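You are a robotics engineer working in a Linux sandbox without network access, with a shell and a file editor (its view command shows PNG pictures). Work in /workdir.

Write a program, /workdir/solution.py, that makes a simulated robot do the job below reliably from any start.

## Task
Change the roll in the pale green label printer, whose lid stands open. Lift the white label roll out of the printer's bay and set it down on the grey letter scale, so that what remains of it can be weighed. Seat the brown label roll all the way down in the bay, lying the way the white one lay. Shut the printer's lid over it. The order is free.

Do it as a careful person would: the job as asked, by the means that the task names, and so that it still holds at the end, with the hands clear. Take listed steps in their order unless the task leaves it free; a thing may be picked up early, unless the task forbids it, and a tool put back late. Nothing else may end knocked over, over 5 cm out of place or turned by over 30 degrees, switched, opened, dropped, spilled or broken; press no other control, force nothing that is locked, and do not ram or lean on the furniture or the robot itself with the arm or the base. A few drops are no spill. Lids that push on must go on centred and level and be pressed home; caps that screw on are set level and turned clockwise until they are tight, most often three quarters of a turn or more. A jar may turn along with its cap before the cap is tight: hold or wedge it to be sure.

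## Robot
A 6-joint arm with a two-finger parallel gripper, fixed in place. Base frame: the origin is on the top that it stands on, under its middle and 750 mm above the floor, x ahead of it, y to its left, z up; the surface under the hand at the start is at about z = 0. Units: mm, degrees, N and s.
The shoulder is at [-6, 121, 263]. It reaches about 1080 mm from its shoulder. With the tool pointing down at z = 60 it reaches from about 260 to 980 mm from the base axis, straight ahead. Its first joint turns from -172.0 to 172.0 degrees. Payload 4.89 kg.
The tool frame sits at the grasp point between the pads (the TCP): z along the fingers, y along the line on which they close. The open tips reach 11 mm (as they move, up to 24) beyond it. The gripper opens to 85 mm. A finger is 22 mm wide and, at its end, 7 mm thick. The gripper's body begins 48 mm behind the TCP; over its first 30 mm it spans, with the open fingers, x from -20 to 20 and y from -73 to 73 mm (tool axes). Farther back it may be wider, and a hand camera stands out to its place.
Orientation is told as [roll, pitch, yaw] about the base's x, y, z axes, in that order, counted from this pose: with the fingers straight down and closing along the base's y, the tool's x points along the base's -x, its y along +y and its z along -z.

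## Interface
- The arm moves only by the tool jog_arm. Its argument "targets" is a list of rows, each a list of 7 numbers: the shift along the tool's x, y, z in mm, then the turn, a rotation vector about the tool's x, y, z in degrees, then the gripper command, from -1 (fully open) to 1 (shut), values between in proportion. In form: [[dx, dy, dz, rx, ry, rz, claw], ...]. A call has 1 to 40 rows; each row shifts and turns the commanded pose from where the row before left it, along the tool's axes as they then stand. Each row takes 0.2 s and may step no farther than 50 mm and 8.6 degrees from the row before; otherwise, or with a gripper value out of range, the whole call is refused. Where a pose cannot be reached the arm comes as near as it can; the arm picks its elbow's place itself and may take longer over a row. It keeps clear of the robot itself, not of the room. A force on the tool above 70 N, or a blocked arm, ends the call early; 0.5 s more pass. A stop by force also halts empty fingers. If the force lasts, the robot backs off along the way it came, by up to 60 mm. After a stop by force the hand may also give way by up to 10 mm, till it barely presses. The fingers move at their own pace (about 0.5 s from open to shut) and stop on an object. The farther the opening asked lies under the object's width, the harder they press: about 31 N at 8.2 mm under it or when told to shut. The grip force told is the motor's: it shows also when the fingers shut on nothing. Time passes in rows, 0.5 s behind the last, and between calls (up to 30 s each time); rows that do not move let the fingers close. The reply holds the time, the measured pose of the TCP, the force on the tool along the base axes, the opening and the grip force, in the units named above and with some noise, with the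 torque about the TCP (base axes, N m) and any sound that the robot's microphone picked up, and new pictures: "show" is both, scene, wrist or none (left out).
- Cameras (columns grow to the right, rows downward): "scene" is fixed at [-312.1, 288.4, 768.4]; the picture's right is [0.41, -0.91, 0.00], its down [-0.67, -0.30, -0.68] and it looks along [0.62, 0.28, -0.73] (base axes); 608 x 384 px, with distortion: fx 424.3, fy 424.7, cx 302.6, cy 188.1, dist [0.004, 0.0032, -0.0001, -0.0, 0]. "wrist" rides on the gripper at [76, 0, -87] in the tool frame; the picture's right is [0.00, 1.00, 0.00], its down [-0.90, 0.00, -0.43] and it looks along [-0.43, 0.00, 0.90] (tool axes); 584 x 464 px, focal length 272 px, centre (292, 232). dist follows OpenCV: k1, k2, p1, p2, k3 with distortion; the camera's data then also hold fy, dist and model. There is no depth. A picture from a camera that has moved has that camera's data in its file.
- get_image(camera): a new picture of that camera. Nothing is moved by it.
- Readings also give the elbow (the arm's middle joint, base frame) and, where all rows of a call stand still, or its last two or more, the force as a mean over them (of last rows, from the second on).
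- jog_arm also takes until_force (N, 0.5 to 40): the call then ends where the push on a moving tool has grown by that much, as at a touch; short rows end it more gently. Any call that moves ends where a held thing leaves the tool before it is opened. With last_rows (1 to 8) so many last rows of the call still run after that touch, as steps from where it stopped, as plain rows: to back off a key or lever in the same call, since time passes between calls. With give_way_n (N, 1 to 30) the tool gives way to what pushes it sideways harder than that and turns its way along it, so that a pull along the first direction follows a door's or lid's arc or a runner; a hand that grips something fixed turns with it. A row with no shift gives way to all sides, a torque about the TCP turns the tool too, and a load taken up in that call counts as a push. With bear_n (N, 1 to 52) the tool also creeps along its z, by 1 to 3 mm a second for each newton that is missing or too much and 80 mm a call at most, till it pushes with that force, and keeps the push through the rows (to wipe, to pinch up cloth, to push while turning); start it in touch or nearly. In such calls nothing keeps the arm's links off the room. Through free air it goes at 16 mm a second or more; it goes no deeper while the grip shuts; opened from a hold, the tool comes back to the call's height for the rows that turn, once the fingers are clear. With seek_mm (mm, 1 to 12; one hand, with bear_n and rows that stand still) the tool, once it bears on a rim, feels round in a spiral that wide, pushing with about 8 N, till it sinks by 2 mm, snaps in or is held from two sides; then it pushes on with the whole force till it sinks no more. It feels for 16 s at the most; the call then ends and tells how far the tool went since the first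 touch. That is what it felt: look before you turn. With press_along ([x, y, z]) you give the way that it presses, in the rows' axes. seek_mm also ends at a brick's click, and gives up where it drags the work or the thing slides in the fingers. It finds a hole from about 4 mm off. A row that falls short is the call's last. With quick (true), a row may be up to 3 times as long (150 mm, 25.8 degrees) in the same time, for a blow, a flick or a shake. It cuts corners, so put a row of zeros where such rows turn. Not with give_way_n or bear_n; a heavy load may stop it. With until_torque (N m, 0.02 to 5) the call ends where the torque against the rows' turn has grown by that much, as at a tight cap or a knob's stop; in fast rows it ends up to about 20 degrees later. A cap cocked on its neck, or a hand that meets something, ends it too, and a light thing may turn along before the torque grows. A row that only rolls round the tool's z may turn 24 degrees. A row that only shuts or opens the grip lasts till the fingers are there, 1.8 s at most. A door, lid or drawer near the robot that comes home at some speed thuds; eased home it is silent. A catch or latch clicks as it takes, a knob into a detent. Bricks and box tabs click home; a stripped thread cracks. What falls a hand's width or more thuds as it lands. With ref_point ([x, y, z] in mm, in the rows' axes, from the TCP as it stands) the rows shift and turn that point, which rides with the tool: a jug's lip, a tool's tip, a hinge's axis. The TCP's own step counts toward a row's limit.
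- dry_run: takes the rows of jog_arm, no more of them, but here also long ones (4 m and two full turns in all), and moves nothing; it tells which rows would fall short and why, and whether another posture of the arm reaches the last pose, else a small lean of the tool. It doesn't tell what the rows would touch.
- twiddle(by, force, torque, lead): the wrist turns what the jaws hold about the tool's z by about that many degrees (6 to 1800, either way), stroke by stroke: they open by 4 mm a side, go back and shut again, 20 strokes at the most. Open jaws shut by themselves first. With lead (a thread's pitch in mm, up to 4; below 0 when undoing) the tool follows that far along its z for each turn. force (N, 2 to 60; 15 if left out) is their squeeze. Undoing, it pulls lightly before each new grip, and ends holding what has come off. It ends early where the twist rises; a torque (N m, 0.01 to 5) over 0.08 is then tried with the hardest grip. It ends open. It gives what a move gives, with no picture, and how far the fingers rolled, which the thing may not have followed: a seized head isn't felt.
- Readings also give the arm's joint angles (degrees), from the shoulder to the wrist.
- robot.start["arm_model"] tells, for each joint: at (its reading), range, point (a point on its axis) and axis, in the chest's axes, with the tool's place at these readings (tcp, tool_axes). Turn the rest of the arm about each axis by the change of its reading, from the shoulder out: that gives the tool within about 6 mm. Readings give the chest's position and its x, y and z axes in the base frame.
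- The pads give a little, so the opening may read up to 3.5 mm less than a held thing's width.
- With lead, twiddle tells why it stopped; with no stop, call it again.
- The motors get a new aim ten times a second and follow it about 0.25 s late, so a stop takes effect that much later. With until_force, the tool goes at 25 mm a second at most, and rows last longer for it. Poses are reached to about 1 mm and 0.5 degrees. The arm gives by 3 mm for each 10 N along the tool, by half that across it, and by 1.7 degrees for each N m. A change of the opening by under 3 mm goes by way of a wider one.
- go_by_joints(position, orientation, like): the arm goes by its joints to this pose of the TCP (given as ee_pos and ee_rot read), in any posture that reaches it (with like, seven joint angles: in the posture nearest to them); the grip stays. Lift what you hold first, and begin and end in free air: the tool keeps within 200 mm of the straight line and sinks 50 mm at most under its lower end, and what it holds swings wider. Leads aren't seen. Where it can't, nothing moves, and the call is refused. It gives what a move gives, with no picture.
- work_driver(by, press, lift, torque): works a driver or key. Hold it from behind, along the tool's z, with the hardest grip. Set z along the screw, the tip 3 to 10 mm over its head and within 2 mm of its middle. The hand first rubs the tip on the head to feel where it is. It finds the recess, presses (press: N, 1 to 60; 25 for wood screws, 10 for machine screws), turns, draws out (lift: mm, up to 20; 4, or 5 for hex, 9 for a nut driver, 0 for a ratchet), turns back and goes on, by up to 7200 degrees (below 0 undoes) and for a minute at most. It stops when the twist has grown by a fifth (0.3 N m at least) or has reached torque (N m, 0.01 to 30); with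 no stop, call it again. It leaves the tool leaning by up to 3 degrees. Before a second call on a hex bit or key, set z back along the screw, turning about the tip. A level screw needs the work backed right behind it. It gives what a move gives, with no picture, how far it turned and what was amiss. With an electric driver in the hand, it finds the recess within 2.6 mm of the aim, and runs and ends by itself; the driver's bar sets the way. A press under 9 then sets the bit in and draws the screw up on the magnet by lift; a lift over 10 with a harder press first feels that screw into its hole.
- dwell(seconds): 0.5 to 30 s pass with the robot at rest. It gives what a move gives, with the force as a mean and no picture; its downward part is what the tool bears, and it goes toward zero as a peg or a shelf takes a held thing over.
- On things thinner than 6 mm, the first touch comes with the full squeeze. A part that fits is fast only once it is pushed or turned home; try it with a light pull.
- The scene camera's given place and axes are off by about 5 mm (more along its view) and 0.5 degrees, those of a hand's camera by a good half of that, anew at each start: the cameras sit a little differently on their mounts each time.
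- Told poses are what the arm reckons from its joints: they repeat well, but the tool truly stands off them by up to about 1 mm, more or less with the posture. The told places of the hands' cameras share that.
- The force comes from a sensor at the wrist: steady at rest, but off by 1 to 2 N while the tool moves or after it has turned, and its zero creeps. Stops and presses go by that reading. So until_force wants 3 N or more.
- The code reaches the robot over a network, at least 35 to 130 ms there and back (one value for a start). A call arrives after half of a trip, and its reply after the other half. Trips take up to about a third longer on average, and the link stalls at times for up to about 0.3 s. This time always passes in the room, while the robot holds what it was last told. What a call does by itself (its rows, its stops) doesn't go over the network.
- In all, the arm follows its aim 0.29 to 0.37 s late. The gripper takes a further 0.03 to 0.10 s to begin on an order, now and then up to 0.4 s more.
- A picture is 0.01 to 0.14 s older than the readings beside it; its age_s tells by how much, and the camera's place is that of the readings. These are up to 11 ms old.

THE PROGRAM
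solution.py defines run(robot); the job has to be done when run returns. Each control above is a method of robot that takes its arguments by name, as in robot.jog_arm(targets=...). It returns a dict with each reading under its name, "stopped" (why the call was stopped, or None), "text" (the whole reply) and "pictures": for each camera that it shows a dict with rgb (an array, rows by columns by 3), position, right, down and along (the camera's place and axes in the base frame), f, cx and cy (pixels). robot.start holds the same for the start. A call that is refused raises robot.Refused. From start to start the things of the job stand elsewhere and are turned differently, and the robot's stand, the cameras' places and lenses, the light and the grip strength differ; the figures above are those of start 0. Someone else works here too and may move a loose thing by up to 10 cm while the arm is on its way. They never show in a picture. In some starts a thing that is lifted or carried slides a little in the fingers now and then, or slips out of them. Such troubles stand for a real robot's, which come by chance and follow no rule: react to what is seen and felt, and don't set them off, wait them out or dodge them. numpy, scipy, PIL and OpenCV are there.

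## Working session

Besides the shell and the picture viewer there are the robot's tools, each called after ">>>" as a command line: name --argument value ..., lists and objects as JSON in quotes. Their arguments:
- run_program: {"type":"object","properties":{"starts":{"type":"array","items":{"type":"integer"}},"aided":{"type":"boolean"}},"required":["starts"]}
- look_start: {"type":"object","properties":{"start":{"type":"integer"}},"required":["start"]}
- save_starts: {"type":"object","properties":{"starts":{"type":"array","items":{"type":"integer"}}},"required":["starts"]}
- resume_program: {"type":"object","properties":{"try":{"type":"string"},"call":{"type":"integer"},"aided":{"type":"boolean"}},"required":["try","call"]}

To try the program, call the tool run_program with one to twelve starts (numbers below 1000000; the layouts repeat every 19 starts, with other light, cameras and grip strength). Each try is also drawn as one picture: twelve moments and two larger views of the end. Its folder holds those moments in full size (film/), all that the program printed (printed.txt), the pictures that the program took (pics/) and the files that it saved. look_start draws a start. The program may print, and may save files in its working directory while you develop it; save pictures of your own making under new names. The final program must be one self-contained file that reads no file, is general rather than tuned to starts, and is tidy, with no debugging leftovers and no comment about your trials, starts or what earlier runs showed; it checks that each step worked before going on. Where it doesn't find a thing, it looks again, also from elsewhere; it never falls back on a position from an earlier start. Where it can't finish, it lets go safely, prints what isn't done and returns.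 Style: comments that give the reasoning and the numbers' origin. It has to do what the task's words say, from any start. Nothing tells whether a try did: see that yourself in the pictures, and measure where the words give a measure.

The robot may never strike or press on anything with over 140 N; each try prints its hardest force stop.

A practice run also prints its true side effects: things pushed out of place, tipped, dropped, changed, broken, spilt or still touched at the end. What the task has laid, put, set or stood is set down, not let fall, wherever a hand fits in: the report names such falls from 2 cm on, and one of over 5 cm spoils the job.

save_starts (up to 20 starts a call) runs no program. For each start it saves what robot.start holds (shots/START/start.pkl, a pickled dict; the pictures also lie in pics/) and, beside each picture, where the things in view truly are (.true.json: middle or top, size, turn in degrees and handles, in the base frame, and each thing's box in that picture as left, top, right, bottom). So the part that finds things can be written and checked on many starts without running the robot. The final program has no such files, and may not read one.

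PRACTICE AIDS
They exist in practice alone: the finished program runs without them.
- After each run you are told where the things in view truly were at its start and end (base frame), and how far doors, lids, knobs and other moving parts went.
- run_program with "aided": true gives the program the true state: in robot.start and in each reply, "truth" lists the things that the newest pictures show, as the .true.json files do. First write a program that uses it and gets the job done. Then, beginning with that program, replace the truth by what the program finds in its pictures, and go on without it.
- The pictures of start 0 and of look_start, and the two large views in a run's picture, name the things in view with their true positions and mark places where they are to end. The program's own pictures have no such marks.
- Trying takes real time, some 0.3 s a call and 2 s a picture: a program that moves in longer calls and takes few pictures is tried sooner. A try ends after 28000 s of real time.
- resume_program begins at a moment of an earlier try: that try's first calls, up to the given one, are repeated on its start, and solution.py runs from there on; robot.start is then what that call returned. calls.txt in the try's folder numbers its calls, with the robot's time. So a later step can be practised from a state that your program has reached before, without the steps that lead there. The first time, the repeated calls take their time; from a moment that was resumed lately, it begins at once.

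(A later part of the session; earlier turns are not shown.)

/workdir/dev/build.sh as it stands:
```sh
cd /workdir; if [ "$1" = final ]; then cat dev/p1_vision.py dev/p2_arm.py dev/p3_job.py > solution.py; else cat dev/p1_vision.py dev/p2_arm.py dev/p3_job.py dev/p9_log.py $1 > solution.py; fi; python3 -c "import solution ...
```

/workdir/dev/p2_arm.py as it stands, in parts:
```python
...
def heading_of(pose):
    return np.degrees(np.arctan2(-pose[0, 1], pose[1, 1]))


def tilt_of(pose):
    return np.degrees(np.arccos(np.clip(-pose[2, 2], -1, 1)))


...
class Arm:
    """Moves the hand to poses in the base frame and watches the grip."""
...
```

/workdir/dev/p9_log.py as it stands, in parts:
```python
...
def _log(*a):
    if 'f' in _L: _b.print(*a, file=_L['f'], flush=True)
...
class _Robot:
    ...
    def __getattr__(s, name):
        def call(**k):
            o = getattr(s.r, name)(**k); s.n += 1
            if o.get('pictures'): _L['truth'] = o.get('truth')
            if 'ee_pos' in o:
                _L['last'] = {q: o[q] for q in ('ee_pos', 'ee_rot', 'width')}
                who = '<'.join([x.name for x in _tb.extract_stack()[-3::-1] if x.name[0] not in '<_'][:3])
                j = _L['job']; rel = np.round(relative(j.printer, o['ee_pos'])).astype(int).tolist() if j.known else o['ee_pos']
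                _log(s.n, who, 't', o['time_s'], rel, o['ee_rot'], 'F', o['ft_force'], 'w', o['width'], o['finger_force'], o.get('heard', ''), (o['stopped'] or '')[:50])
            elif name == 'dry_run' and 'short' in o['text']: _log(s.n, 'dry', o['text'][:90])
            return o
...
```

>>> run_program --starts '[1000,1001,1002,1003,1004,1005,1006,1007,1008,1009]'

```text
start 1000: the program ran to its end; ended at 274 s after 143 calls; force stops 0; side effects: none; picture: runs/028_start1000/film.png
truly, at the start (base frame, mm): white label roll middle [69.0, 700.0, 34.0], turned -90.0 degrees; letter scale pan top [383.0, 930.0, 18.0], turned -90.0 degrees; kraft label roll middle [17.0, 517.0, 24.0], turned 81.0 degrees; roll bay top [69.0, 700.0, 8.0], turned -90.0 degrees; label printer lid middle [127.0, 700.0, 117.0], turned to 105.0 degrees (shut 0.0, open 105.0); print key middle [-12.0, 675.0, 70.0], slid to -0.0 (shut 0.0, open 2.0); printer power key middle [-12.0, 725.0, 70.0], slid to -0.0 (shut 0.0, open 2.0); label printer middle [16.0, 700.0, 35.0], turned -90.0 degrees; label printer cord middle [173.0, 698.0, 34.0]; label printer plug middle [240.0, 670.0, 22.0], turned -90.0 degrees; tape dispenser middle [310.0, 565.0, 36.0], turned -4.0 degrees; bird bookmark middle [252.0, 334.0, 15.0], turned -90.0 degrees; zebra bookmark middle [233.0, 278.0, 15.0], turned -90.0 degrees; ink pad middle [400.0, 666.0, 8.0], turned -90.0 degrees; rubber stamp middle [200.0, 890.0, 39.0], turned -90.0 degrees; wrapped notebook middle [274.0, 299.0, 8.0], turned -90.0 degrees
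truly, at the end (base frame, mm): white label roll middle [384.0, 931.0, 42.0], turned -19.0 degrees; letter scale pan top [383.0, 930.0, 18.0], turned -90.0 degrees; label printer lid middle [70.0, 700.0, 73.0], turned to -0.0 degrees (shut 0.0, open 105.0); letter scale tare button middle [279.0, 875.0, 19.0], slid to -0.0 (shut 0.0, open 2.0); rubber stamp middle [200.0, 890.0, 39.0], turned -90.0 degrees; ink pad middle [400.0, 782.0, 8.0], turned -90.0 degrees; letter scale middle [365.0, 930.0, 9.0], turned -90.0 degrees; label printer plug middle [240.0, 670.0, 22.0], turned -90.0 degrees; label printer cord middle [173.0, 698.0, 34.0]; ink pad middle [400.0, 666.0, 8.0], turned -90.0 degrees; stapler arm middle [205.0, 1039.0, 41.0], turned to -0.0 degrees (shut 0.0, open 9.0); stapler middle [205.0, 1040.0, 16.0], turned -84.0 degrees; tape dispenser middle [310.0, 565.0, 36.0], turned -4.0 degrees; glue stick middle [535.0, 670.0, 49.0], turned -90.0 degrees; printer power key middle [-12.0, 725.0, 70.0], slid to -0.0 (shut 0.0, open 2.0); label printer middle [16.0, 700.0, 35.0], turned -90.0 degrees
truly, parts that move: label printer lid turns from 0 (shut) to 105 (open) degrees: 105 at the start, -0 to 105 on the way, -0 at the end; print key slides from 0 (shut) to 2 (open) mm: -0 at the start, -0 to -0 on the way, -0 at the end; printer power key slides from 0 (shut) to 2 (open) mm: -0 at the start, -0 to -0 on the way, -0 at the end; letter scale tare button slides from 0 (shut) to 2 (open) mm: -0 at the start, -0 to -0 on the way, -0 at the end; stapler arm turns from 0 (shut) to 9 (open) degrees: -0 at the start, -0 to -0 on the way, -0 at the end; clips drawer slides from 0 (shut) to 110 (open) mm: 0 at the start, 0 to 0 on the way, 0 at the end;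 badges drawer slides from 0 (shut) to 110 (open) mm: 0 at the start, 0 to 0 on the way, 0 at the end; tapes drawer slides from 0 (shut) to 110 (open) mm: 0 at the start, 0 to 0 on the way, 0 at the end
the white roll slipped out of the fingers
the fingers met something on their way to the brown roll
done: white roll on the scale
done: brown roll seated
done: lid shut

start 1001: the program ran to its end; ended at 204 s after 102 calls; force stops 0; side effects: none; picture: runs/028_start1001/film.png
truly, at the start (base frame, mm): white label roll middle [69.0, 650.0, 34.0], turned -90.0 degrees; letter scale pan top [383.0, 880.0, 18.0], turned -90.0 degrees; kraft label roll middle [45.0, 375.0, 24.0], turned 131.0 degrees; roll bay top [69.0, 650.0, 8.0], turned -90.0 degrees; label printer lid middle [127.0, 650.0, 117.0], turned to 105.0 degrees (shut 0.0, open 105.0); print key middle [-12.0, 625.0, 70.0], slid to -0.0 (shut 0.0, open 2.0); printer power key middle [-12.0, 675.0, 70.0], slid to -0.0 (shut 0.0, open 2.0); label printer middle [16.0, 650.0, 35.0], turned -90.0 degrees; label printer cord middle [173.0, 648.0, 34.0]
truly, at the end (base frame, mm): white label roll middle [385.0, 884.0, 42.0], turned -20.0 degrees; letter scale pan top [383.0, 880.0, 18.0], turned -90.0 degrees; label printer lid middle [70.0, 651.0, 73.0], turned to -0.0 degrees (shut 0.0, open 105.0); letter scale tare button middle [279.0, 825.0, 19.0], slid to -0.0 (shut 0.0, open 2.0); rubber stamp middle [200.0, 840.0, 39.0], turned -90.0 degrees; letter scale middle [365.0, 880.0, 9.0], turned -90.0 degrees; ink pad middle [400.0, 732.0, 8.0], turned -90.0 degrees; stapler arm middle [205.0, 989.0, 41.0], turned to -0.0 degrees (shut 0.0, open 9.0); stapler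 middle [205.0, 990.0, 16.0], turned -84.0 degrees; label printer plug middle [240.0, 620.0, 22.0], turned -90.0 degrees; label printer cord middle [173.0, 648.0, 34.0]; ink pad middle [400.0, 616.0, 8.0], turned -90.0 degrees; glue stick middle [535.0, 620.0, 49.0], turned -90.0 degrees; trinket dish middle [670.0, 785.0, 162.0], turned -90.0 degrees; dial middle [670.0, 890.0, 198.0], turned to 0.0 degrees (shut 0.0, open 355.0); tape dispenser middle [310.0, 515.0, 36.0], turned -4.0 degrees
truly, parts that move: label printer lid turns from 0 (shut) to 105 (open) degrees: 105 at the start, -0 to 105 on the way, -0 at the end; print key slides from 0 (shut) to 2 (open) mm: -0 at the start, -0 to -0 on the way, -0 at the end; printer power key slides from 0 (shut) to 2 (open) mm: -0 at the start, -0 to -0 on the way, -0 at the end; letter scale tare button slides from 0 (shut) to 2 (open) mm: -0 at the start, -0 to -0 on the way, -0 at the end; stapler arm turns from 0 (shut) to 9 (open) degrees: -0 at the start, -0 to -0 on the way, -0 at the end; tapes drawer slides from 0 (shut) to 110 (open) mm: 0 at the start, 0 to 0 on the way, 0 at the end; erasers drawer slides from 0 (shut) to 110 (open) mm: 0 at the start, 0 to 0 on the way, 0 at the end; clips drawer slides from 0 (shut) to 110 (open) mm: 0 at the start, 0 to 0 on the way, 0 at the end
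done: white roll on the scale
done: brown roll seated
done: lid shut

start 1002: the program ran to its end; ended at 209 s after 101 calls; force stops 0; side effects: none; picture: runs/028_start1002/film.png
truly, at the start (base frame, mm): white label roll middle [600.0, -68.0, 34.0], turned -180.0 degrees; letter scale pan top [830.0, -383.0, 18.0], turned 180.0 degrees; kraft label roll middle [359.0, 69.0, 24.0], turned -143.0 degrees; roll bay top [600.0, -68.0, 8.0], turned -180.0 degrees; label printer lid middle [600.0, -127.0, 117.0], turned to 105.0 degrees (shut 0.0, open 105.0); print key middle [575.0, 12.0, 70.0], slid to -0.0 (shut 0.0, open 2.0); printer power key middle [625.0, 12.0, 70.0], slid to -0.0 (shut 0.0, open 2.0); label printer middle [600.0, -16.0, 35.0], turned -180.0 degrees; label printer cord middle [598.0, -173.0, 34.0]; label printer plug middle [570.0, -240.0, 22.0], turned 180.0 degrees
truly, at the end (base frame, mm): white label roll middle [829.0, -383.0, 42.0], turned -117.0 degrees; letter scale pan top [830.0, -383.0, 18.0], turned 180.0 degrees; label printer lid middle [600.0, -70.0, 73.0], turned to -0.0 degrees (shut 0.0, open 105.0); letter scale middle [830.0, -365.0, 9.0], turned 180.0 degrees; letter scale tare button middle [775.0, -279.0, 19.0], slid to -0.0 (shut 0.0, open 2.0); stapler arm middle [939.0, -205.0, 41.0], turned to -0.0 degrees (shut 0.0, open 9.0); rubber stamp middle [790.0, -200.0, 39.0], turned 180.0 degrees; stapler middle [940.0, -205.0, 16.0], turned -174.0 degrees; ink pad middle [682.0, -400.0, 8.0], turned 180.0 degrees; dial middle [840.0, -670.0, 198.0], turned to 0.0 degrees (shut 0.0, open 355.0); timer middle [840.0, -670.0, 167.0], turned 180.0 degrees; tapes drawer middle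 [846.0, -658.0, 100.0], slid to 0.0 (shut 0.0, open 110.0); rose badge blank middle [1075.0, -210.0, 3.0], turned 180.0 degrees; trinket dish middle [735.0, -670.0, 162.0], turned 180.0 degrees; label printer plug middle [570.0, -240.0, 22.0], turned 180.0 degrees; label printer cord middle [598.0, -173.0, 34.0]
truly, parts that move: label printer lid turns from 0 (shut) to 105 (open) degrees: 105 at the start, -0 to 105 on the way, -0 at the end; print key slides from 0 (shut) to 2 (open) mm: -0 at the start, -0 to -0 on the way, -0 at the end; printer power key slides from 0 (shut) to 2 (open) mm: -0 at the start, -0 to -0 on the way, -0 at the end; letter scale tare button slides from 0 (shut) to 2 (open) mm: -0 at the start, -0 to -0 on the way, -0 at the end; stapler arm turns from 0 (shut) to 9 (open) degrees: -0 at the start, -0 to -0 on the way, -0 at the end; dial turns from 0 (shut) to 355 (open) degrees: 0 at the start, 0 to 0 on the way, 0 at the end; tapes drawer slides from 0 (shut) to 110 (open) mm: 0 at the start, 0 to 0 on the way, 0 at the end; clips drawer slides from 0 (shut) to 110 (open) mm: 0 at the start, 0 to 0 on the way, 0 at the end
done: white roll on the scale
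done: brown roll seated
done: lid shut

start 1003: the program ran to its end; ended at 213 s after 104 calls; force stops 0; side effects: none; picture: runs/028_start1003/film.png
truly, at the start (base frame, mm): white label roll middle [750.0, -68.0, 34.0], turned -180.0 degrees; letter scale pan top [980.0, -383.0, 18.0], turned 180.0 degrees; kraft label roll middle [373.0, 88.0, 24.0], turned -167.0 degrees; roll bay top [750.0, -68.0, 8.0], turned -180.0 degrees; label printer lid middle [750.0, -127.0, 117.0], turned to 105.0 degrees (shut 0.0, open 105.0); print key middle [725.0, 12.0, 70.0], slid to -0.0 (shut 0.0, open 2.0); printer power key middle [775.0, 12.0, 70.0], slid to -0.0 (shut 0.0, open 2.0); label printer middle [750.0, -16.0, 35.0], turned -180.0 degrees
truly, at the end (base frame, mm): white label roll middle [982.0, -383.0, 42.0], turned -113.0 degrees; letter scale pan top [980.0, -383.0, 18.0], turned -180.0 degrees; kraft label roll middle [749.0, -69.0, 34.0], turned -180.0 degrees; label printer lid middle [749.0, -70.0, 73.0], turned to -0.0 degrees (shut 0.0, open 105.0); letter scale tare button middle [925.0, -279.0, 19.0], slid to -0.0 (shut 0.0, open 2.0); rubber stamp middle [940.0, -200.0, 39.0], turned 180.0 degrees; ink pad middle [832.0, -400.0, 8.0], turned 180.0 degrees; label printer plug middle [720.0, -240.0, 22.0], turned 180.0 degrees; label printer cord middle [747.0, -173.0, 34.0]; letter scale middle [980.0, -365.0, 9.0], turned -180.0 degrees; ink pad middle [716.0, -400.0, 8.0], turned 180.0 degrees; stapler arm middle [1089.0, -205.0, 41.0], turned to -0.0 degrees (shut 0.0, open 9.0); stapler middle [1090.0, -205.0, 16.0], turned -174.0 degrees; tape dispenser middle [615.0, -310.0, 36.0], turned -94.0 degrees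; glue stick middle [720.0, -535.0, 49.0], turned -180.0 degrees; printer power key middle [775.0, 12.0, 70.0], slid to -0.0 (shut 0.0, open 2.0)
truly, parts that move: label printer lid turns from 0 (shut) to 105 (open) degrees: 105 at the start, -0 to 105 on the way, -0 at the end; print key slides from 0 (shut) to 2 (open) mm: -0 at the start, -0 to -0 on the way, -0 at the end; printer power key slides from 0 (shut) to 2 (open) mm: -0 at the start, -0 to -0 on the way, -0 at the end; letter scale tare button slides from 0 (shut) to 2 (open) mm: -0 at the start, -0 to -0 on the way, -0 at the end; stapler arm turns from 0 (shut) to 9 (open) degrees: -0 at the start, -0 to -0 on the way, -0 at the end; tapes drawer slides from 0 (shut) to 110 (open) mm: 0 at the start, 0 to 0 on the way, 0 at the end; erasers drawer slides from 0 (shut) to 110 (open) mm: 0 at the start, 0 to 0 on the way, 0 at the end
done: white roll on the scale
done: brown roll seated
done: lid shut

start 1004: the program ran to its end; ended at 254 s after 129 calls; force stops 0; side effects: none; picture: runs/028_start1004/film.png
truly, at the start (base frame, mm): white label roll middle [68.0, 650.0, 34.0], turned -90.0 degrees; letter scale pan top [383.0, 880.0, 18.0], turned -90.0 degrees; kraft label roll middle [133.0, 541.0, 24.0], turned 110.0 degrees; roll bay top [68.0, 650.0, 8.0], turned -90.0 degrees; label printer lid middle [127.0, 650.0, 117.0], turned to 105.0 degrees (shut 0.0, open 105.0); tape dispenser middle [310.0, 515.0, 36.0], turned -4.0 degrees; bird bookmark middle [252.0, 285.0, 15.0], turned -90.0 degrees; label printer plug middle [240.0, 620.0, 22.0], turned -90.0 degrees; label printer cord middle [172.0, 646.0, 36.0]; zebra bookmark middle [233.0, 229.0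, 15.0], turned -90.0 degrees; print key middle [-12.0, 625.0, 70.0], slid to -0.0 (shut 0.0, open 2.0); wrapped notebook middle [274.0, 249.0, 8.0], turned -90.0 degrees; metal feather bookmark middle [346.0, 277.0, 16.0], turned -90.0 degrees; printer power key middle [-12.0, 675.0, 70.0], slid to -0.0 (shut 0.0, open 2.0); label printer middle [16.0, 650.0, 35.0], turned -90.0 degrees; heart corner bookmark middle [331.0, 215.0, 16.0], turned -90.0 degrees
truly, at the end (base frame, mm): white label roll middle [384.0, 883.0, 42.0], turned -20.0 degrees; letter scale pan top [383.0, 880.0, 18.0], turned -90.0 degrees; label printer lid middle [70.0, 649.0, 73.0], turned to -0.0 degrees (shut 0.0, open 105.0); letter scale tare button middle [279.0, 825.0, 19.0], slid to -0.0 (shut 0.0, open 2.0); rubber stamp middle [200.0, 840.0, 39.0], turned -90.0 degrees; letter scale middle [365.0, 880.0, 9.0], turned -90.0 degrees; ink pad middle [400.0, 732.0, 8.0], turned -90.0 degrees; stapler arm middle [205.0, 989.0, 41.0], turned to -0.0 degrees (shut 0.0, open 9.0); stapler middle [205.0, 990.0, 16.0], turned -84.0 degrees; label printer plug middle [240.0, 620.0, 22.0], turned -90.0 degrees; label printer cord middle [172.0, 645.0, 36.0]; ink pad middle [400.0, 616.0, 8.0], turned -90.0 degrees; glue stick middle [535.0, 620.0, 49.0], turned -90.0 degrees; trinket dish middle [670.0, 785.0, 162.0], turned -90.0 degrees; dial middle [670.0, 890.0, 198.0], turned to 0.0 degrees (shut 0.0, open 355.0); tape dispenser middle [310.0, 515.0, 36.0], turned -4.0 degrees
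truly, parts that move: label printer lid turns from 0 (shut) to 105 (open) degrees: 105 at the start, -0 to 105 on the way, -0 at the end; print key slides from 0 (shut) to 2 (open) mm: -0 at the start, -0 to -0 on the way, -0 at the end; printer power key slides from 0 (shut) to 2 (open) mm: -0 at the start, -0 to -0 on the way, -0 at the end; letter scale tare button slides from 0 (shut) to 2 (open) mm: -0 at the start, -0 to -0 on the way, -0 at the end; stapler arm turns from 0 (shut) to 9 (open) degrees: -0 at the start, -0 to -0 on the way, -0 at the end; dial turns from 0 (shut) to 355 (open) degrees: 0 at the start, 0 to 0 on the way, 0 at the end; tapes drawer slides from 0 (shut) to 110 (open) mm: 0 at the start, 0 to 0 on the way, 0 at the end; erasers drawer slides from 0 (shut) to 110 (open) mm: 0 at the start, 0 to 0 on the way, 0 at the end
the white roll slipped out of the fingers
done: white roll on the scale
done: brown roll seated
done: lid shut

start 1005: the program ran to its end; ended at 247 s after 126 calls; force stops 0; side effects: none; picture: runs/028_start1005/film.png
truly, at the start (base frame, mm): white label roll middle [508.0, 411.0, 34.0], turned -135.0 degrees; letter scale pan top [893.0, 352.0, 18.0], turned -135.0 degrees; kraft label roll middle [230.0, 209.0, 24.0], turned 84.0 degrees; roll bay top [508.0, 411.0, 8.0], turned -135.0 degrees; label printer lid middle [549.0, 370.0, 117.0], turned to 105.0 degrees (shut 0.0, open 105.0); print key middle [433.0, 451.0, 70.0], slid to -0.0 (shut 0.0, open 2.0); printer power key middle [469.0, 486.0, 70.0], slid to -0.0 (shut 0.0, open 2.0); label printer middle [471.0, 448.0, 35.0], turned -135.0 degrees; label printer cord middle [580.0, 336.0, 34.0]
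truly, at the end (base frame, mm): white label roll middle [899.0, 355.0, 42.0], turned -67.0 degrees; letter scale pan top [893.0, 352.0, 18.0], turned -135.0 degrees; kraft label roll middle [509.0, 411.0, 34.0], turned 45.0 degrees; label printer lid middle [509.0, 411.0, 73.0], turned to -0.0 degrees (shut 0.0, open 105.0); letter scale tare button middle [781.0, 386.0, 19.0], slid to -0.0 (shut 0.0, open 2.0); letter scale middle [880.0, 364.0, 9.0], turned -135.0 degrees; rubber stamp middle [735.0, 453.0, 39.0], turned -135.0 degrees; stapler arm middle [844.0, 554.0, 41.0], turned to -0.0 degrees (shut 0.0, open 9.0); ink pad middle [800.0, 235.0, 8.0], turned -135.0 degrees; stapler middle [845.0, 555.0, 16.0], turned -129.0 degrees; label printer plug middle [608.0, 269.0, 22.0], turned -135.0 degrees; label printer cord middle [580.0, 336.0, 34.0]; ink pad middle [718.0, 153.0, 8.0], turned -135.0 degrees; dial middle [1103.0, 156.0, 198.0], turned to 0.0 degrees (shut 0.0, open 355.0); timer middle [1103.0, 156.0, 167.0], turned -135.0 degrees; trinket dish middle [1029.0, 82.0, 162.0], turned -135.0 degrees
truly, parts that move: label printer lid turns from 0 (shut) to 105 (open) degrees: 105 at the start, -0 to 105 on the way, -0 at the end; print key slides from 0 (shut) to 2 (open) mm: -0 at the start, -0 to -0 on the way, -0 at the end; printer power key slides from 0 (shut) to 2 (open) mm: -0 at the start, -0 to -0 on the way, -0 at the end; letter scale tare button slides from 0 (shut) to 2 (open) mm: -0 at the start, -0 to -0 on the way, -0 at the end; stapler arm turns from 0 (shut) to 9 (open) degrees: -0 at the start, -0 to -0 on the way, -0 at the end; dial turns from 0 (shut) to 355 (open) degrees: 0 at the start, 0 to 0 on the way, 0 at the end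; tapes drawer slides from 0 (shut) to 110 (open) mm: 0 at the start, 0 to 0 on the way, 0 at the end; erasers drawer slides from 0 (shut) to 110 (open) mm: 0 at the start, 0 to 0 on the way, 0 at the end
the white roll slipped out of the fingers
done: white roll on the scale
done: brown roll seated
done: lid shut

start 1006: the program ran to its end; ended at 304 s after 239 calls; force stops 0; side effects: none; picture: runs/028_start1006/film.png
truly, at the start (base frame, mm): white label roll middle [508.0, 411.0, 34.0], turned -135.0 degrees; letter scale pan top [893.0, 352.0, 18.0], turned -135.0 degrees; kraft label roll middle [281.0, 179.0, 24.0], turned 11.0 degrees; roll bay top [508.0, 411.0, 8.0], turned -135.0 degrees; label printer lid middle [549.0, 370.0, 117.0], turned to 105.0 degrees (shut 0.0, open 105.0); print key middle [433.0, 451.0, 70.0], slid to -0.0 (shut 0.0, open 2.0); printer power key middle [469.0, 486.0, 70.0], slid to -0.0 (shut 0.0, open 2.0); label printer middle [471.0, 448.0, 35.0], turned -135.0 degrees; label printer cord middle [580.0, 336.0, 34.0]; label printer plug middle [608.0, 269.0, 22.0], turned -135.0 degrees; bird bookmark middle [380.0, 23.0, 15.0], turned -135.0 degrees; tape dispenser middle [583.0, 145.0, 36.0], turned -49.0 degrees; zebra bookmark middle [326.0, -3.0, 15.0], turned -135.0 degrees; wrapped notebook middle [370.0, -18.0, 8.0], turned -135.0 degrees; metal feather bookmark middle [440.0, -49.0, 16.0], turned -135.0 degrees
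truly, at the end (base frame, mm): white label roll middle [899.0, 355.0, 42.0], turned -67.0 degrees; letter scale pan top [893.0, 352.0, 18.0], turned -135.0 degrees; kraft label roll middle [184.0, 150.0, 24.0], turned 23.0 degrees; roll bay top [508.0, 411.0, 8.0], turned -135.0 degrees; label printer lid middle [549.0, 370.0, 117.0], turned to 105.0 degrees (shut 0.0, open 105.0); letter scale tare button middle [781.0, 386.0, 19.0], slid to -0.0 (shut 0.0, open 2.0); letter scale middle [880.0, 364.0, 9.0], turned -135.0 degrees; rubber stamp middle [735.0, 453.0, 39.0], turned -135.0 degrees; stapler arm middle [844.0, 554.0, 41.0], turned to -0.0 degrees (shut 0.0, open 9.0); ink pad middle [800.0, 235.0, 8.0], turned -135.0 degrees; stapler middle [845.0, 555.0, 16.0], turned -129.0 degrees; label printer plug middle [608.0, 269.0, 22.0], turned -135.0 degrees; label printer cord middle [580.0, 336.0, 34.0]; ink pad middle [718.0, 153.0, 8.0], turned -135.0 degrees; dial middle [1103.0, 156.0, 198.0], turned to 0.0 degrees (shut 0.0, open 355.0); timer middle [1103.0, 156.0, 167.0], turned -135.0 degrees
truly, parts that move: label printer lid turns from 0 (shut) to 105 (open) degrees: 105 at the start, 105 to 105 on the way, 105 at the end; print key slides from 0 (shut) to 2 (open) mm: -0 at the start, -0 to -0 on the way, -0 at the end; printer power key slides from 0 (shut) to 2 (open) mm: -0 at the start, -0 to -0 on the way, -0 at the end; letter scale tare button slides from 0 (shut) to 2 (open) mm: -0 at the start, -0 to -0 on the way, -0 at the end; stapler arm turns from 0 (shut) to 9 (open) degrees: -0 at the start, -0 to -0 on the way, -0 at the end; dial turns from 0 (shut) to 355 (open) degrees: 0 at the start, 0 to 0 on the way, 0 at the end; clips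 drawer slides from 0 (shut) to 110 (open) mm: 0 at the start, 0 to 0 on the way, 0 at the end; tapes drawer slides from 0 (shut) to 110 (open) mm: 0 at the start, 0 to 0 on the way, 0 at the end
the fingers did not close squarely on the brown roll
a pose was out of reach
a pose was out of reach
a pose was out of reach
a pose was out of reach
a pose was out of reach
a pose was out of reach
a pose was out of reach
done: white roll on the scale
NOT done: brown roll seated
NOT done: lid shut

start 1007: the program ran to its end; ended at 333 s after 169 calls; force stops 0; side effects: none; picture: runs/028_start1007/film.png
truly, at the start (base frame, mm): white label roll middle [69.0, 650.0, 34.0], turned -90.0 degrees; letter scale pan top [383.0, 880.0, 18.0], turned -90.0 degrees; kraft label roll middle [12.0, 422.0, 24.0], turned -108.0 degrees; label printer lid middle [127.0, 650.0, 117.0], turned to 105.0 degrees (shut 0.0, open 105.0); print key middle [-12.0, 625.0, 70.0], slid to -0.0 (shut 0.0, open 2.0); printer power key middle [-12.0, 675.0, 70.0], slid to -0.0 (shut 0.0, open 2.0); label printer middle [16.0, 650.0, 35.0], turned -90.0 degrees
truly, at the end (base frame, mm): white label roll middle [383.0, 881.0, 42.0], turned -20.0 degrees; letter scale pan top [383.0, 880.0, 18.0], turned -90.0 degrees; label printer lid middle [70.0, 650.0, 73.0], turned to -0.0 degrees (shut 0.0, open 105.0); letter scale tare button middle [279.0, 825.0, 19.0], slid to -0.0 (shut 0.0, open 2.0); rubber stamp middle [200.0, 840.0, 39.0], turned -90.0 degrees; letter scale middle [365.0, 880.0, 9.0], turned -90.0 degrees; ink pad middle [400.0, 732.0, 8.0], turned -90.0 degrees; stapler arm middle [205.0, 989.0, 41.0], turned to -0.0 degrees (shut 0.0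, open 9.0); stapler middle [205.0, 990.0, 16.0], turned -84.0 degrees; label printer plug middle [240.0, 620.0, 22.0], turned -90.0 degrees; label printer cord middle [173.0, 648.0, 34.0]; ink pad middle [400.0, 616.0, 8.0], turned -90.0 degrees; glue stick middle [535.0, 620.0, 49.0], turned -90.0 degrees; dial middle [670.0, 890.0, 198.0], turned to 0.0 degrees (shut 0.0, open 355.0); tape dispenser middle [310.0, 515.0, 36.0], turned -4.0 degrees; timer middle [670.0, 890.0, 167.0], turned -90.0 degrees
truly, parts that move: label printer lid turns from 0 (shut) to 105 (open) degrees: 105 at the start, -0 to 105 on the way, -0 at the end; print key slides from 0 (shut) to 2 (open) mm: -0 at the start, -0 to -0 on the way, -0 at the end; printer power key slides from 0 (shut) to 2 (open) mm: -0 at the start, -0 to -0 on the way, -0 at the end; letter scale tare button slides from 0 (shut) to 2 (open) mm: -0 at the start, -0 to -0 on the way, -0 at the end; stapler arm turns from 0 (shut) to 9 (open) degrees: -0 at the start, -0 to -0 on the way, -0 at the end; clips drawer slides from 0 (shut) to 110 (open) mm: 0 at the start, 0 to 0 on the way, 0 at the end; dial turns from 0 (shut) to 355 (open) degrees: 0 at the start, 0 to 0 on the way, 0 at the end; tapes drawer slides from 0 (shut) to 110 (open) mm: 0 at the start, 0 to 0 on the way, 0 at the end
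the white roll slipped out of the fingers
the brown roll slipped out of the fingers
the brown roll slipped out of the fingers
done: white roll on the scale
done: brown roll seated
done: lid shut

start 1008: the program ran to its end; ended at 208 s after 101 calls; force stops 0; side effects: none; picture: runs/028_start1008/film.png
truly, at the start (base frame, mm): white label roll middle [473.0, 376.0, 34.0], turned -135.0 degrees; letter scale pan top [858.0, 316.0, 18.0], turned -135.0 degrees; kraft label roll middle [240.0, 266.0, 24.0], turned -128.0 degrees; roll bay top [473.0, 376.0, 8.0], turned -135.0 degrees; label printer lid middle [514.0, 334.0, 117.0], turned to 105.0 degrees (shut 0.0, open 105.0); tape dispenser middle [548.0, 110.0, 36.0], turned -49.0 degrees; label printer plug middle [573.0, 233.0, 22.0], turned -135.0 degrees; label printer cord middle [545.0, 301.0, 34.0]; ink pad middle [683.0, 118.0, 8.0], turned -135.0 degrees; empty wrapper middle [590.0, -63.0, 1.0], its own corners [[603.0, -13.0, 0.0], [551.0, -98.0, 1.0], [576.0, -114.0, 1.0], [628.0, -28.0, 1.0]], 100% lying open; bird bookmark middle [344.0, -12.0, 15.0], turned -135.0 degrees; glue stick middle [781.0, 25.0, 49.0], turned -135.0 degrees; metal feather bookmark middle [405.0, -85.0, 16.0], turned -135.0 degrees; print key middle [398.0, 415.0, 70.0], slid to -0.0 (shut 0.0, open 2.0); ink pad middle [765.0, 200.0, 8.0], turned -135.0 degrees; book middle [827.0, -44.0, 118.0], turned -45.0 degrees
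truly, at the end (base frame, mm): white label roll middle [858.0, 315.0, 42.0], turned -69.0 degrees; letter scale pan top [858.0, 316.0, 18.0], turned -135.0 degrees; label printer lid middle [473.0, 375.0, 73.0], turned to -0.0 degrees (shut 0.0, open 105.0); letter scale middle [845.0, 329.0, 9.0], turned -135.0 degrees; letter scale tare button middle [745.0, 351.0, 19.0], slid to -0.0 (shut 0.0, open 2.0); stapler arm middle [809.0, 519.0, 41.0], turned to -0.0 degrees (shut 0.0, open 9.0); rubber stamp middle [700.0, 417.0, 39.0], turned -135.0 degrees; stapler middle [810.0, 520.0, 16.0], turned -129.0 degrees; ink pad middle [765.0, 200.0, 8.0], turned -135.0 degrees; tapes drawer middle [1064.0, 133.0, 100.0], slid to 0.0 (shut 0.0, open 110.0); badge press plunger middle [1032.0, 637.0, 163.0], slid to -0.0 (shut 0.0, open 46.0); rose badge blank middle [909.0, 612.0, 3.0], turned -135.0 degrees; trinket dish middle [993.0, 46.0, 162.0], turned -135.0 degrees; label printer plug middle [573.0, 233.0, 22.0], turned -135.0 degrees; label printer cord middle [545.0, 301.0, 34.0]; ink pad middle [683.0, 118.0, 8.0], turned -135.0 degrees
truly, parts that move: label printer lid turns from 0 (shut) to 105 (open) degrees: 105 at the start, -0 to 105 on the way, -0 at the end; print key slides from 0 (shut) to 2 (open) mm: -0 at the start, -0 to -0 on the way, -0 at the end; printer power key slides from 0 (shut) to 2 (open) mm: -0 at the start, -0 to -0 on the way, -0 at the end; letter scale tare button slides from 0 (shut) to 2 (open) mm: -0 at the start, -0 to -0 on the way, -0 at the end; stapler arm turns from 0 (shut) to 9 (open) degrees: -0 at the start, -0 to -0 on the way, -0 at the end; dial turns from 0 (shut) to 355 (open) degrees: 0 at the start, 0 to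 0 on the way, 0 at the end; tapes drawer slides from 0 (shut) to 110 (open) mm: 0 at the start, 0 to 0 on the way, 0 at the end; clips drawer slides from 0 (shut) to 110 (open) mm: 0 at the start, 0 to 0 on the way, 0 at the end
done: white roll on the scale
done: brown roll seated
done: lid shut

start 1009: the program ran to its end; ended at 215 s after 102 calls; force stops 0; side effects: none; picture: runs/028_start1009/film.png
truly, at the start (base frame, mm): white label roll middle [69.0, 650.0, 34.0], turned -90.0 degrees; letter scale pan top [383.0, 880.0, 18.0], turned -90.0 degrees; kraft label roll middle [77.0, 415.0, 24.0], turned 51.0 degrees; roll bay top [69.0, 650.0, 8.0], turned -90.0 degrees; label printer lid middle [127.0, 650.0, 117.0], turned to 105.0 degrees (shut 0.0, open 105.0); print key middle [-12.0, 625.0, 70.0], slid to -0.0 (shut 0.0, open 2.0); label printer cord middle [173.0, 648.0, 34.0]; printer power key middle [-12.0, 675.0, 70.0], slid to -0.0 (shut 0.0, open 2.0); label printer middle [16.0, 650.0, 35.0], turned -90.0 degrees; label printer plug middle [240.0, 620.0, 22.0], turned -90.0 degrees; tape dispenser middle [310.0, 515.0, 36.0], turned -4.0 degrees; rubber stamp middle [200.0, 840.0, 39.0], turned -90.0 degrees; ink pad middle [400.0, 616.0, 8.0], turned -90.0 degrees; letter scale tare button middle [279.0, 825.0, 19.0], slid to -0.0 (shut 0.0, open 2.0); ink pad middle [400.0, 732.0, 8.0], turned -90.0 degrees; bird bookmark middle [252.0, 284.0, 15.0], turned -90.0 degrees
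truly, at the end (base frame, mm): white label roll middle [385.0, 884.0, 42.0], turned -20.0 degrees; letter scale pan top [383.0, 880.0, 18.0], turned -90.0 degrees; label printer lid middle [70.0, 650.0, 73.0], turned to -0.0 degrees (shut 0.0, open 105.0); letter scale tare button middle [279.0, 825.0, 19.0], slid to -0.0 (shut 0.0, open 2.0); rubber stamp middle [200.0, 840.0, 39.0], turned -90.0 degrees; letter scale middle [365.0, 880.0, 9.0], turned -90.0 degrees; ink pad middle [400.0, 732.0, 8.0], turned -90.0 degrees; stapler arm middle [205.0, 989.0, 41.0], turned to -0.0 degrees (shut 0.0, open 9.0); stapler middle [205.0, 990.0, 16.0], turned -84.0 degrees; label printer plug middle [240.0, 620.0, 22.0], turned -90.0 degrees; label printer cord middle [173.0, 648.0, 34.0]; ink pad middle [400.0, 616.0, 8.0], turned -90.0 degrees; trinket dish middle [670.0, 785.0, 162.0], turned -90.0 degrees; dial middle [670.0, 890.0, 198.0], turned to 0.0 degrees (shut 0.0, open 355.0); tape dispenser middle [310.0, 515.0, 36.0], turned -4.0 degrees; timer middle [670.0, 890.0, 167.0], turned -90.0 degrees
truly, parts that move: label printer lid turns from 0 (shut) to 105 (open) degrees: 105 at the start, -0 to 105 on the way, -0 at the end; print key slides from 0 (shut) to 2 (open) mm: -0 at the start, -0 to -0 on the way, -0 at the end; printer power key slides from 0 (shut) to 2 (open) mm: -0 at the start, -0 to -0 on the way, -0 at the end; letter scale tare button slides from 0 (shut) to 2 (open) mm: -0 at the start, -0 to -0 on the way, -0 at the end; stapler arm turns from 0 (shut) to 9 (open) degrees: -0 at the start, -0 to -0 on the way, -0 at the end; tapes drawer slides from 0 (shut) to 110 (open) mm: 0 at the start, 0 to 0 on the way, 0 at the end; erasers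 drawer slides from 0 (shut) to 110 (open) mm: 0 at the start, 0 to 0 on the way, 0 at the end; clips drawer slides from 0 (shut) to 110 (open) mm: 0 at the start, 0 to 0 on the way, 0 at the end
done: white roll on the scale
done: brown roll seated
done: lid shut
```

View /workdir/runs/028_start1006/film.png

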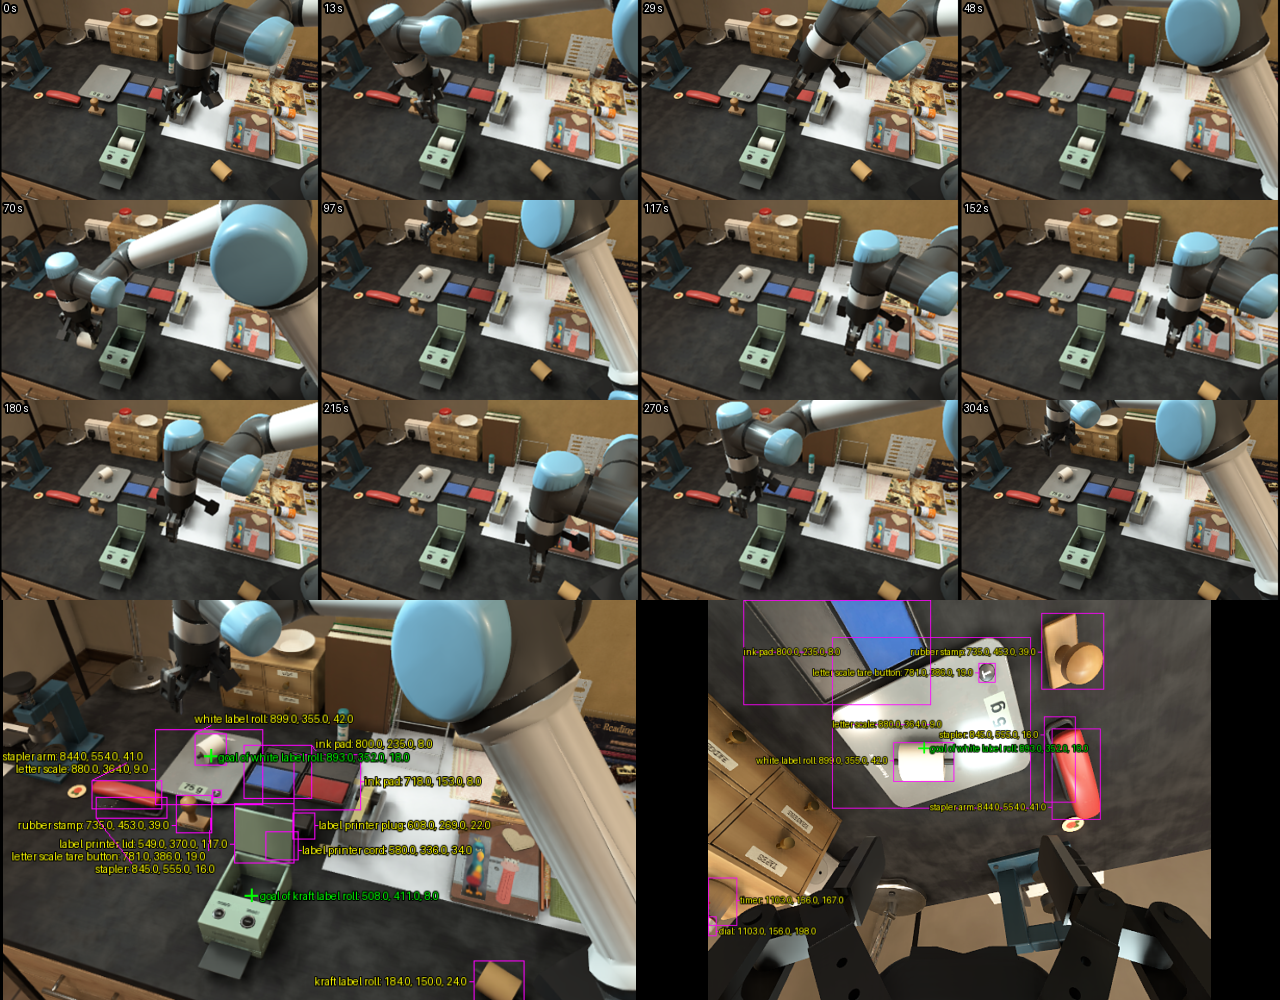

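```bash
cd /workdir/runs/028_start1006 && ls && ls pics | tr '\n' ' ' && sed -n 45,110p calls.txt | cut -c1-260
```

```text
calls.txt
film
film.png
pics
printed.txt
solution.py
000_scene.json 000_scene.png 000_wrist.json 000_wrist.png 002_scene.json 002_scene.png 004_wrist.json 004_wrist.png 008_wrist.json 008_wrist.png 012_wrist.json 012_wrist.png 016_wrist.json 016_wrist.png 019_wrist.json 019_wrist.png 020_scene.json 020_scene.png 023_wrist.json 023_wrist.png 025_scene.json 025_scene.png 027_wrist.json 027_wrist.png 031_wrist.json 031_wrist.png 033_wrist.json 033_wrist.png 036_wrist.json 036_wrist.png 039_wrist.json 039_wrist.png 044_wrist.json 044_wrist.png 065_wrist.json 065_wrist.png 067_wrist.json 067_wrist.png 070_wrist.json 070_wrist.png 074_wrist.json 074_wrist.png 075_scene.json 075_scene.png 077_wrist.json 077_wrist.png 079_wrist.json 079_wrist.png 082_wrist.json 082_wrist.png 087_wrist.json 087_wrist.png 098_wrist.json 098_wrist.png 100_wrist.json 100_wrist.png 103_wrist.json 103_wrist.png 105_wrist.json 105_wrist.png 122_wrist.json 122_wrist.png 124_wrist.json 124_wrist.png 127_wrist.json 127_wrist.png 129_wrist.json 129_wrist.png 146_wrist.json 146_wrist.png 149_wrist.json 149_wrist.png 151_wrist.json 151_wrist.png 153_wrist.json 153_wrist.png 170_wrist.json 170_wrist.png 172_wrist.json 172_wrist.png 174_wrist.json 174_wrist.png 177_wrist.json 177_wrist.png 194_wrist.json 194_wrist.png 196_wrist.json 196_wrist.png 198_wrist.json 198_wrist.png 200_wrist.json 200_wrist.png 217_wrist.json 217_wrist.png 219_wrist.json 219_wrist.png 222_wrist.json 222_wrist.png 224_wrist.json 224_wrist.png 241_wrist.json 241_wrist.png 243_wrist.json 243_wrist.png 245_wrist.json 245_wrist.png 247_wrist.json 247_wrist.png 264_wrist.json 264_wrist.png 266_wrist.json 266_wrist.png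 268_wrist.json 268_wrist.png 45 82.4 s jog_arm
46 83.7 s jog_arm
47 86.2 s jog_arm
48 87.8 s jog_arm
49 89.5 s jog_arm
50 91.2 s jog_arm
51 92.8 s jog_arm
52 93.7 s jog_arm
53 95.8 s jog_arm
54 96.7 s jog_arm
55 98.2 s jog_arm
56 99.1 s jog_arm
57 105.7 s jog_arm
58 108.0 s jog_arm
59 108.9 s jog_arm
60 110.1 s get_image
61 113.4 s jog_arm
62 114.3 s jog_arm
63 115.7 s jog_arm
64 116.7 s jog_arm
65 120.0 s jog_arm
66 120.9 s jog_arm
67 121.9 s dry_run
68 126.2 s jog_arm
69 127.7 s jog_arm
70 128.6 s jog_arm
71 129.9 s jog_arm
72 134.0 s jog_arm
73 135.5 s jog_arm
74 137.1 s jog_arm
75 138.8 s jog_arm
76 140.3 s jog_arm
77 144.2 s jog_arm
78 145.8 s jog_arm
79 146.7 s jog_arm
80 149.9 s jog_arm
81 150.9 s jog_arm
82 152.3 s jog_arm
83 153.2 s jog_arm
84 156.3 s jog_arm
85 157.3 s jog_arm
86 158.2 s dry_run
87 158.4 s dry_run
88 158.5 s dry_run
89 158.7 s dry_run
90 158.8 s dry_run
91 159.0 s dry_run
92 159.1 s dry_run
93 159.2 s dry_run
94 159.4 s dry_run
95 159.6 s dry_run
96 159.7 s dry_run
97 159.9 s dry_run
98 162.6 s jog_arm
99 163.5 s jog_arm
100 166.3 s jog_arm
101 167.2 s jog_arm
102 170.4 s jog_arm
103 171.4 s jog_arm
104 172.8 s jog_arm
105 173.7 s jog_arm
106 177.8 s jog_arm
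107 178.8 s jog_arm
108 179.8 s dry_run
109 179.9 s dry_run
110 180.0 s dry_run
```

```bash
cd /workdir && cat > dev/dbg.py <<'E'


_rr = Arm.reaches
def _reaches(self, *t):
    r = _rr(self, *t); _log('   reaches', r, np.round(t[-1][:3, 3]), round(heading_of(t[-1])), round(tilt_of(t[-1]))); return r
Arm.reaches = _reaches
_j0 = Arm._jog
def _jj(self, poses, **o):
    try: return _j0(self, poses, **o)
    except Trouble:
        _log('TEXT', self.reply['text'], np.round(poses[-1], 2)); raise
Arm._jog = _jj
TRIES = 3
E
sed -i "s/o\['text'\]\[:90\]/o['text'][:400]/" dev/p9_log.py; bash dev/build.sh dev/dbg.py
```

```text
(no output)
```

>>> run_program --starts '[1006]' --aided true

```text
start 1006: the program ran to its end; ended at 297 s after 154 calls; force stops 0; side effects: none; picture: runs/029_start1006/film.png
truly, at the start (base frame, mm): white label roll middle [508.0, 411.0, 34.0], turned -135.0 degrees; letter scale pan top [893.0, 352.0, 18.0], turned -135.0 degrees; kraft label roll middle [281.0, 179.0, 24.0], turned 11.0 degrees; roll bay top [508.0, 411.0, 8.0], turned -135.0 degrees; label printer lid middle [549.0, 370.0, 117.0], turned to 105.0 degrees (shut 0.0, open 105.0); print key middle [433.0, 451.0, 70.0], slid to -0.0 (shut 0.0, open 2.0); printer power key middle [469.0, 486.0, 70.0], slid to -0.0 (shut 0.0, open 2.0); label printer middle [471.0, 448.0, 35.0], turned -135.0 degrees; label printer cord middle [580.0, 336.0, 34.0]; label printer plug middle [608.0, 269.0, 22.0], turned -135.0 degrees; bird bookmark middle [380.0, 23.0, 15.0], turned -135.0 degrees; tape dispenser middle [583.0, 145.0, 36.0], turned -49.0 degrees; zebra bookmark middle [326.0, -3.0, 15.0], turned -135.0 degrees; wrapped notebook middle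 [370.0, -18.0, 8.0], turned -135.0 degrees; metal feather bookmark middle [440.0, -49.0, 16.0], turned -135.0 degrees
truly, at the end (base frame, mm): white label roll middle [898.0, 353.0, 42.0], turned -67.0 degrees; letter scale pan top [893.0, 352.0, 18.0], turned -135.0 degrees; kraft label roll middle [509.0, 411.0, 34.0], turned 45.0 degrees; label printer lid middle [509.0, 411.0, 73.0], turned to -0.0 degrees (shut 0.0, open 105.0); letter scale tare button middle [781.0, 386.0, 19.0], slid to -0.0 (shut 0.0, open 2.0); letter scale middle [880.0, 364.0, 9.0], turned -135.0 degrees; rubber stamp middle [735.0, 453.0, 39.0], turned -135.0 degrees; ink pad middle [800.0, 235.0, 8.0], turned -135.0 degrees; stapler arm middle [844.0, 554.0, 41.0], turned to -0.0 degrees (shut 0.0, open 9.0); stapler middle [845.0, 555.0, 16.0], turned -129.0 degrees; label printer plug middle [608.0, 269.0, 22.0], turned -135.0 degrees; label printer cord middle [580.0, 336.0, 34.0]; ink pad middle [718.0, 153.0, 8.0], turned -135.0 degrees; dial middle [1103.0, 156.0, 198.0], turned to 0.0 degrees (shut 0.0, open 355.0); timer middle [1103.0, 156.0, 167.0], turned -135.0 degrees; trinket dish middle [1029.0, 82.0, 162.0], turned -135.0 degrees
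truly, parts that move: label printer lid turns from 0 (shut) to 105 (open) degrees: 105 at the start, -0 to 105 on the way, -0 at the end; print key slides from 0 (shut) to 2 (open) mm: -0 at the start, -0 to -0 on the way, -0 at the end; printer power key slides from 0 (shut) to 2 (open) mm: -0 at the start, -0 to -0 on the way, -0 at the end; letter scale tare button slides from 0 (shut) to 2 (open) mm: -0 at the start, -0 to -0 on the way, -0 at the end; stapler arm turns from 0 (shut) to 9 (open) degrees: -0 at the start, -0 to -0 on the way, -0 at the end; key ring turns from -5 (shut) to 110 (open) degrees: -0.1 at the start, -0.1 to -0.1 on the way, -0.1 at the end; pencil case flap turns from 0 (shut) to 110 (open) degrees: -0 at the start, -0 to -0 on the way, -0 at the end; pencil case zip slides from 0 (shut) to 160 (open) mm: -0 at the start, -0 to -0 on the way, -0 at the end
the brown roll does not show where it was
a pose was out of reach
done: white roll on the scale
done: brown roll seated
done: lid shut
```

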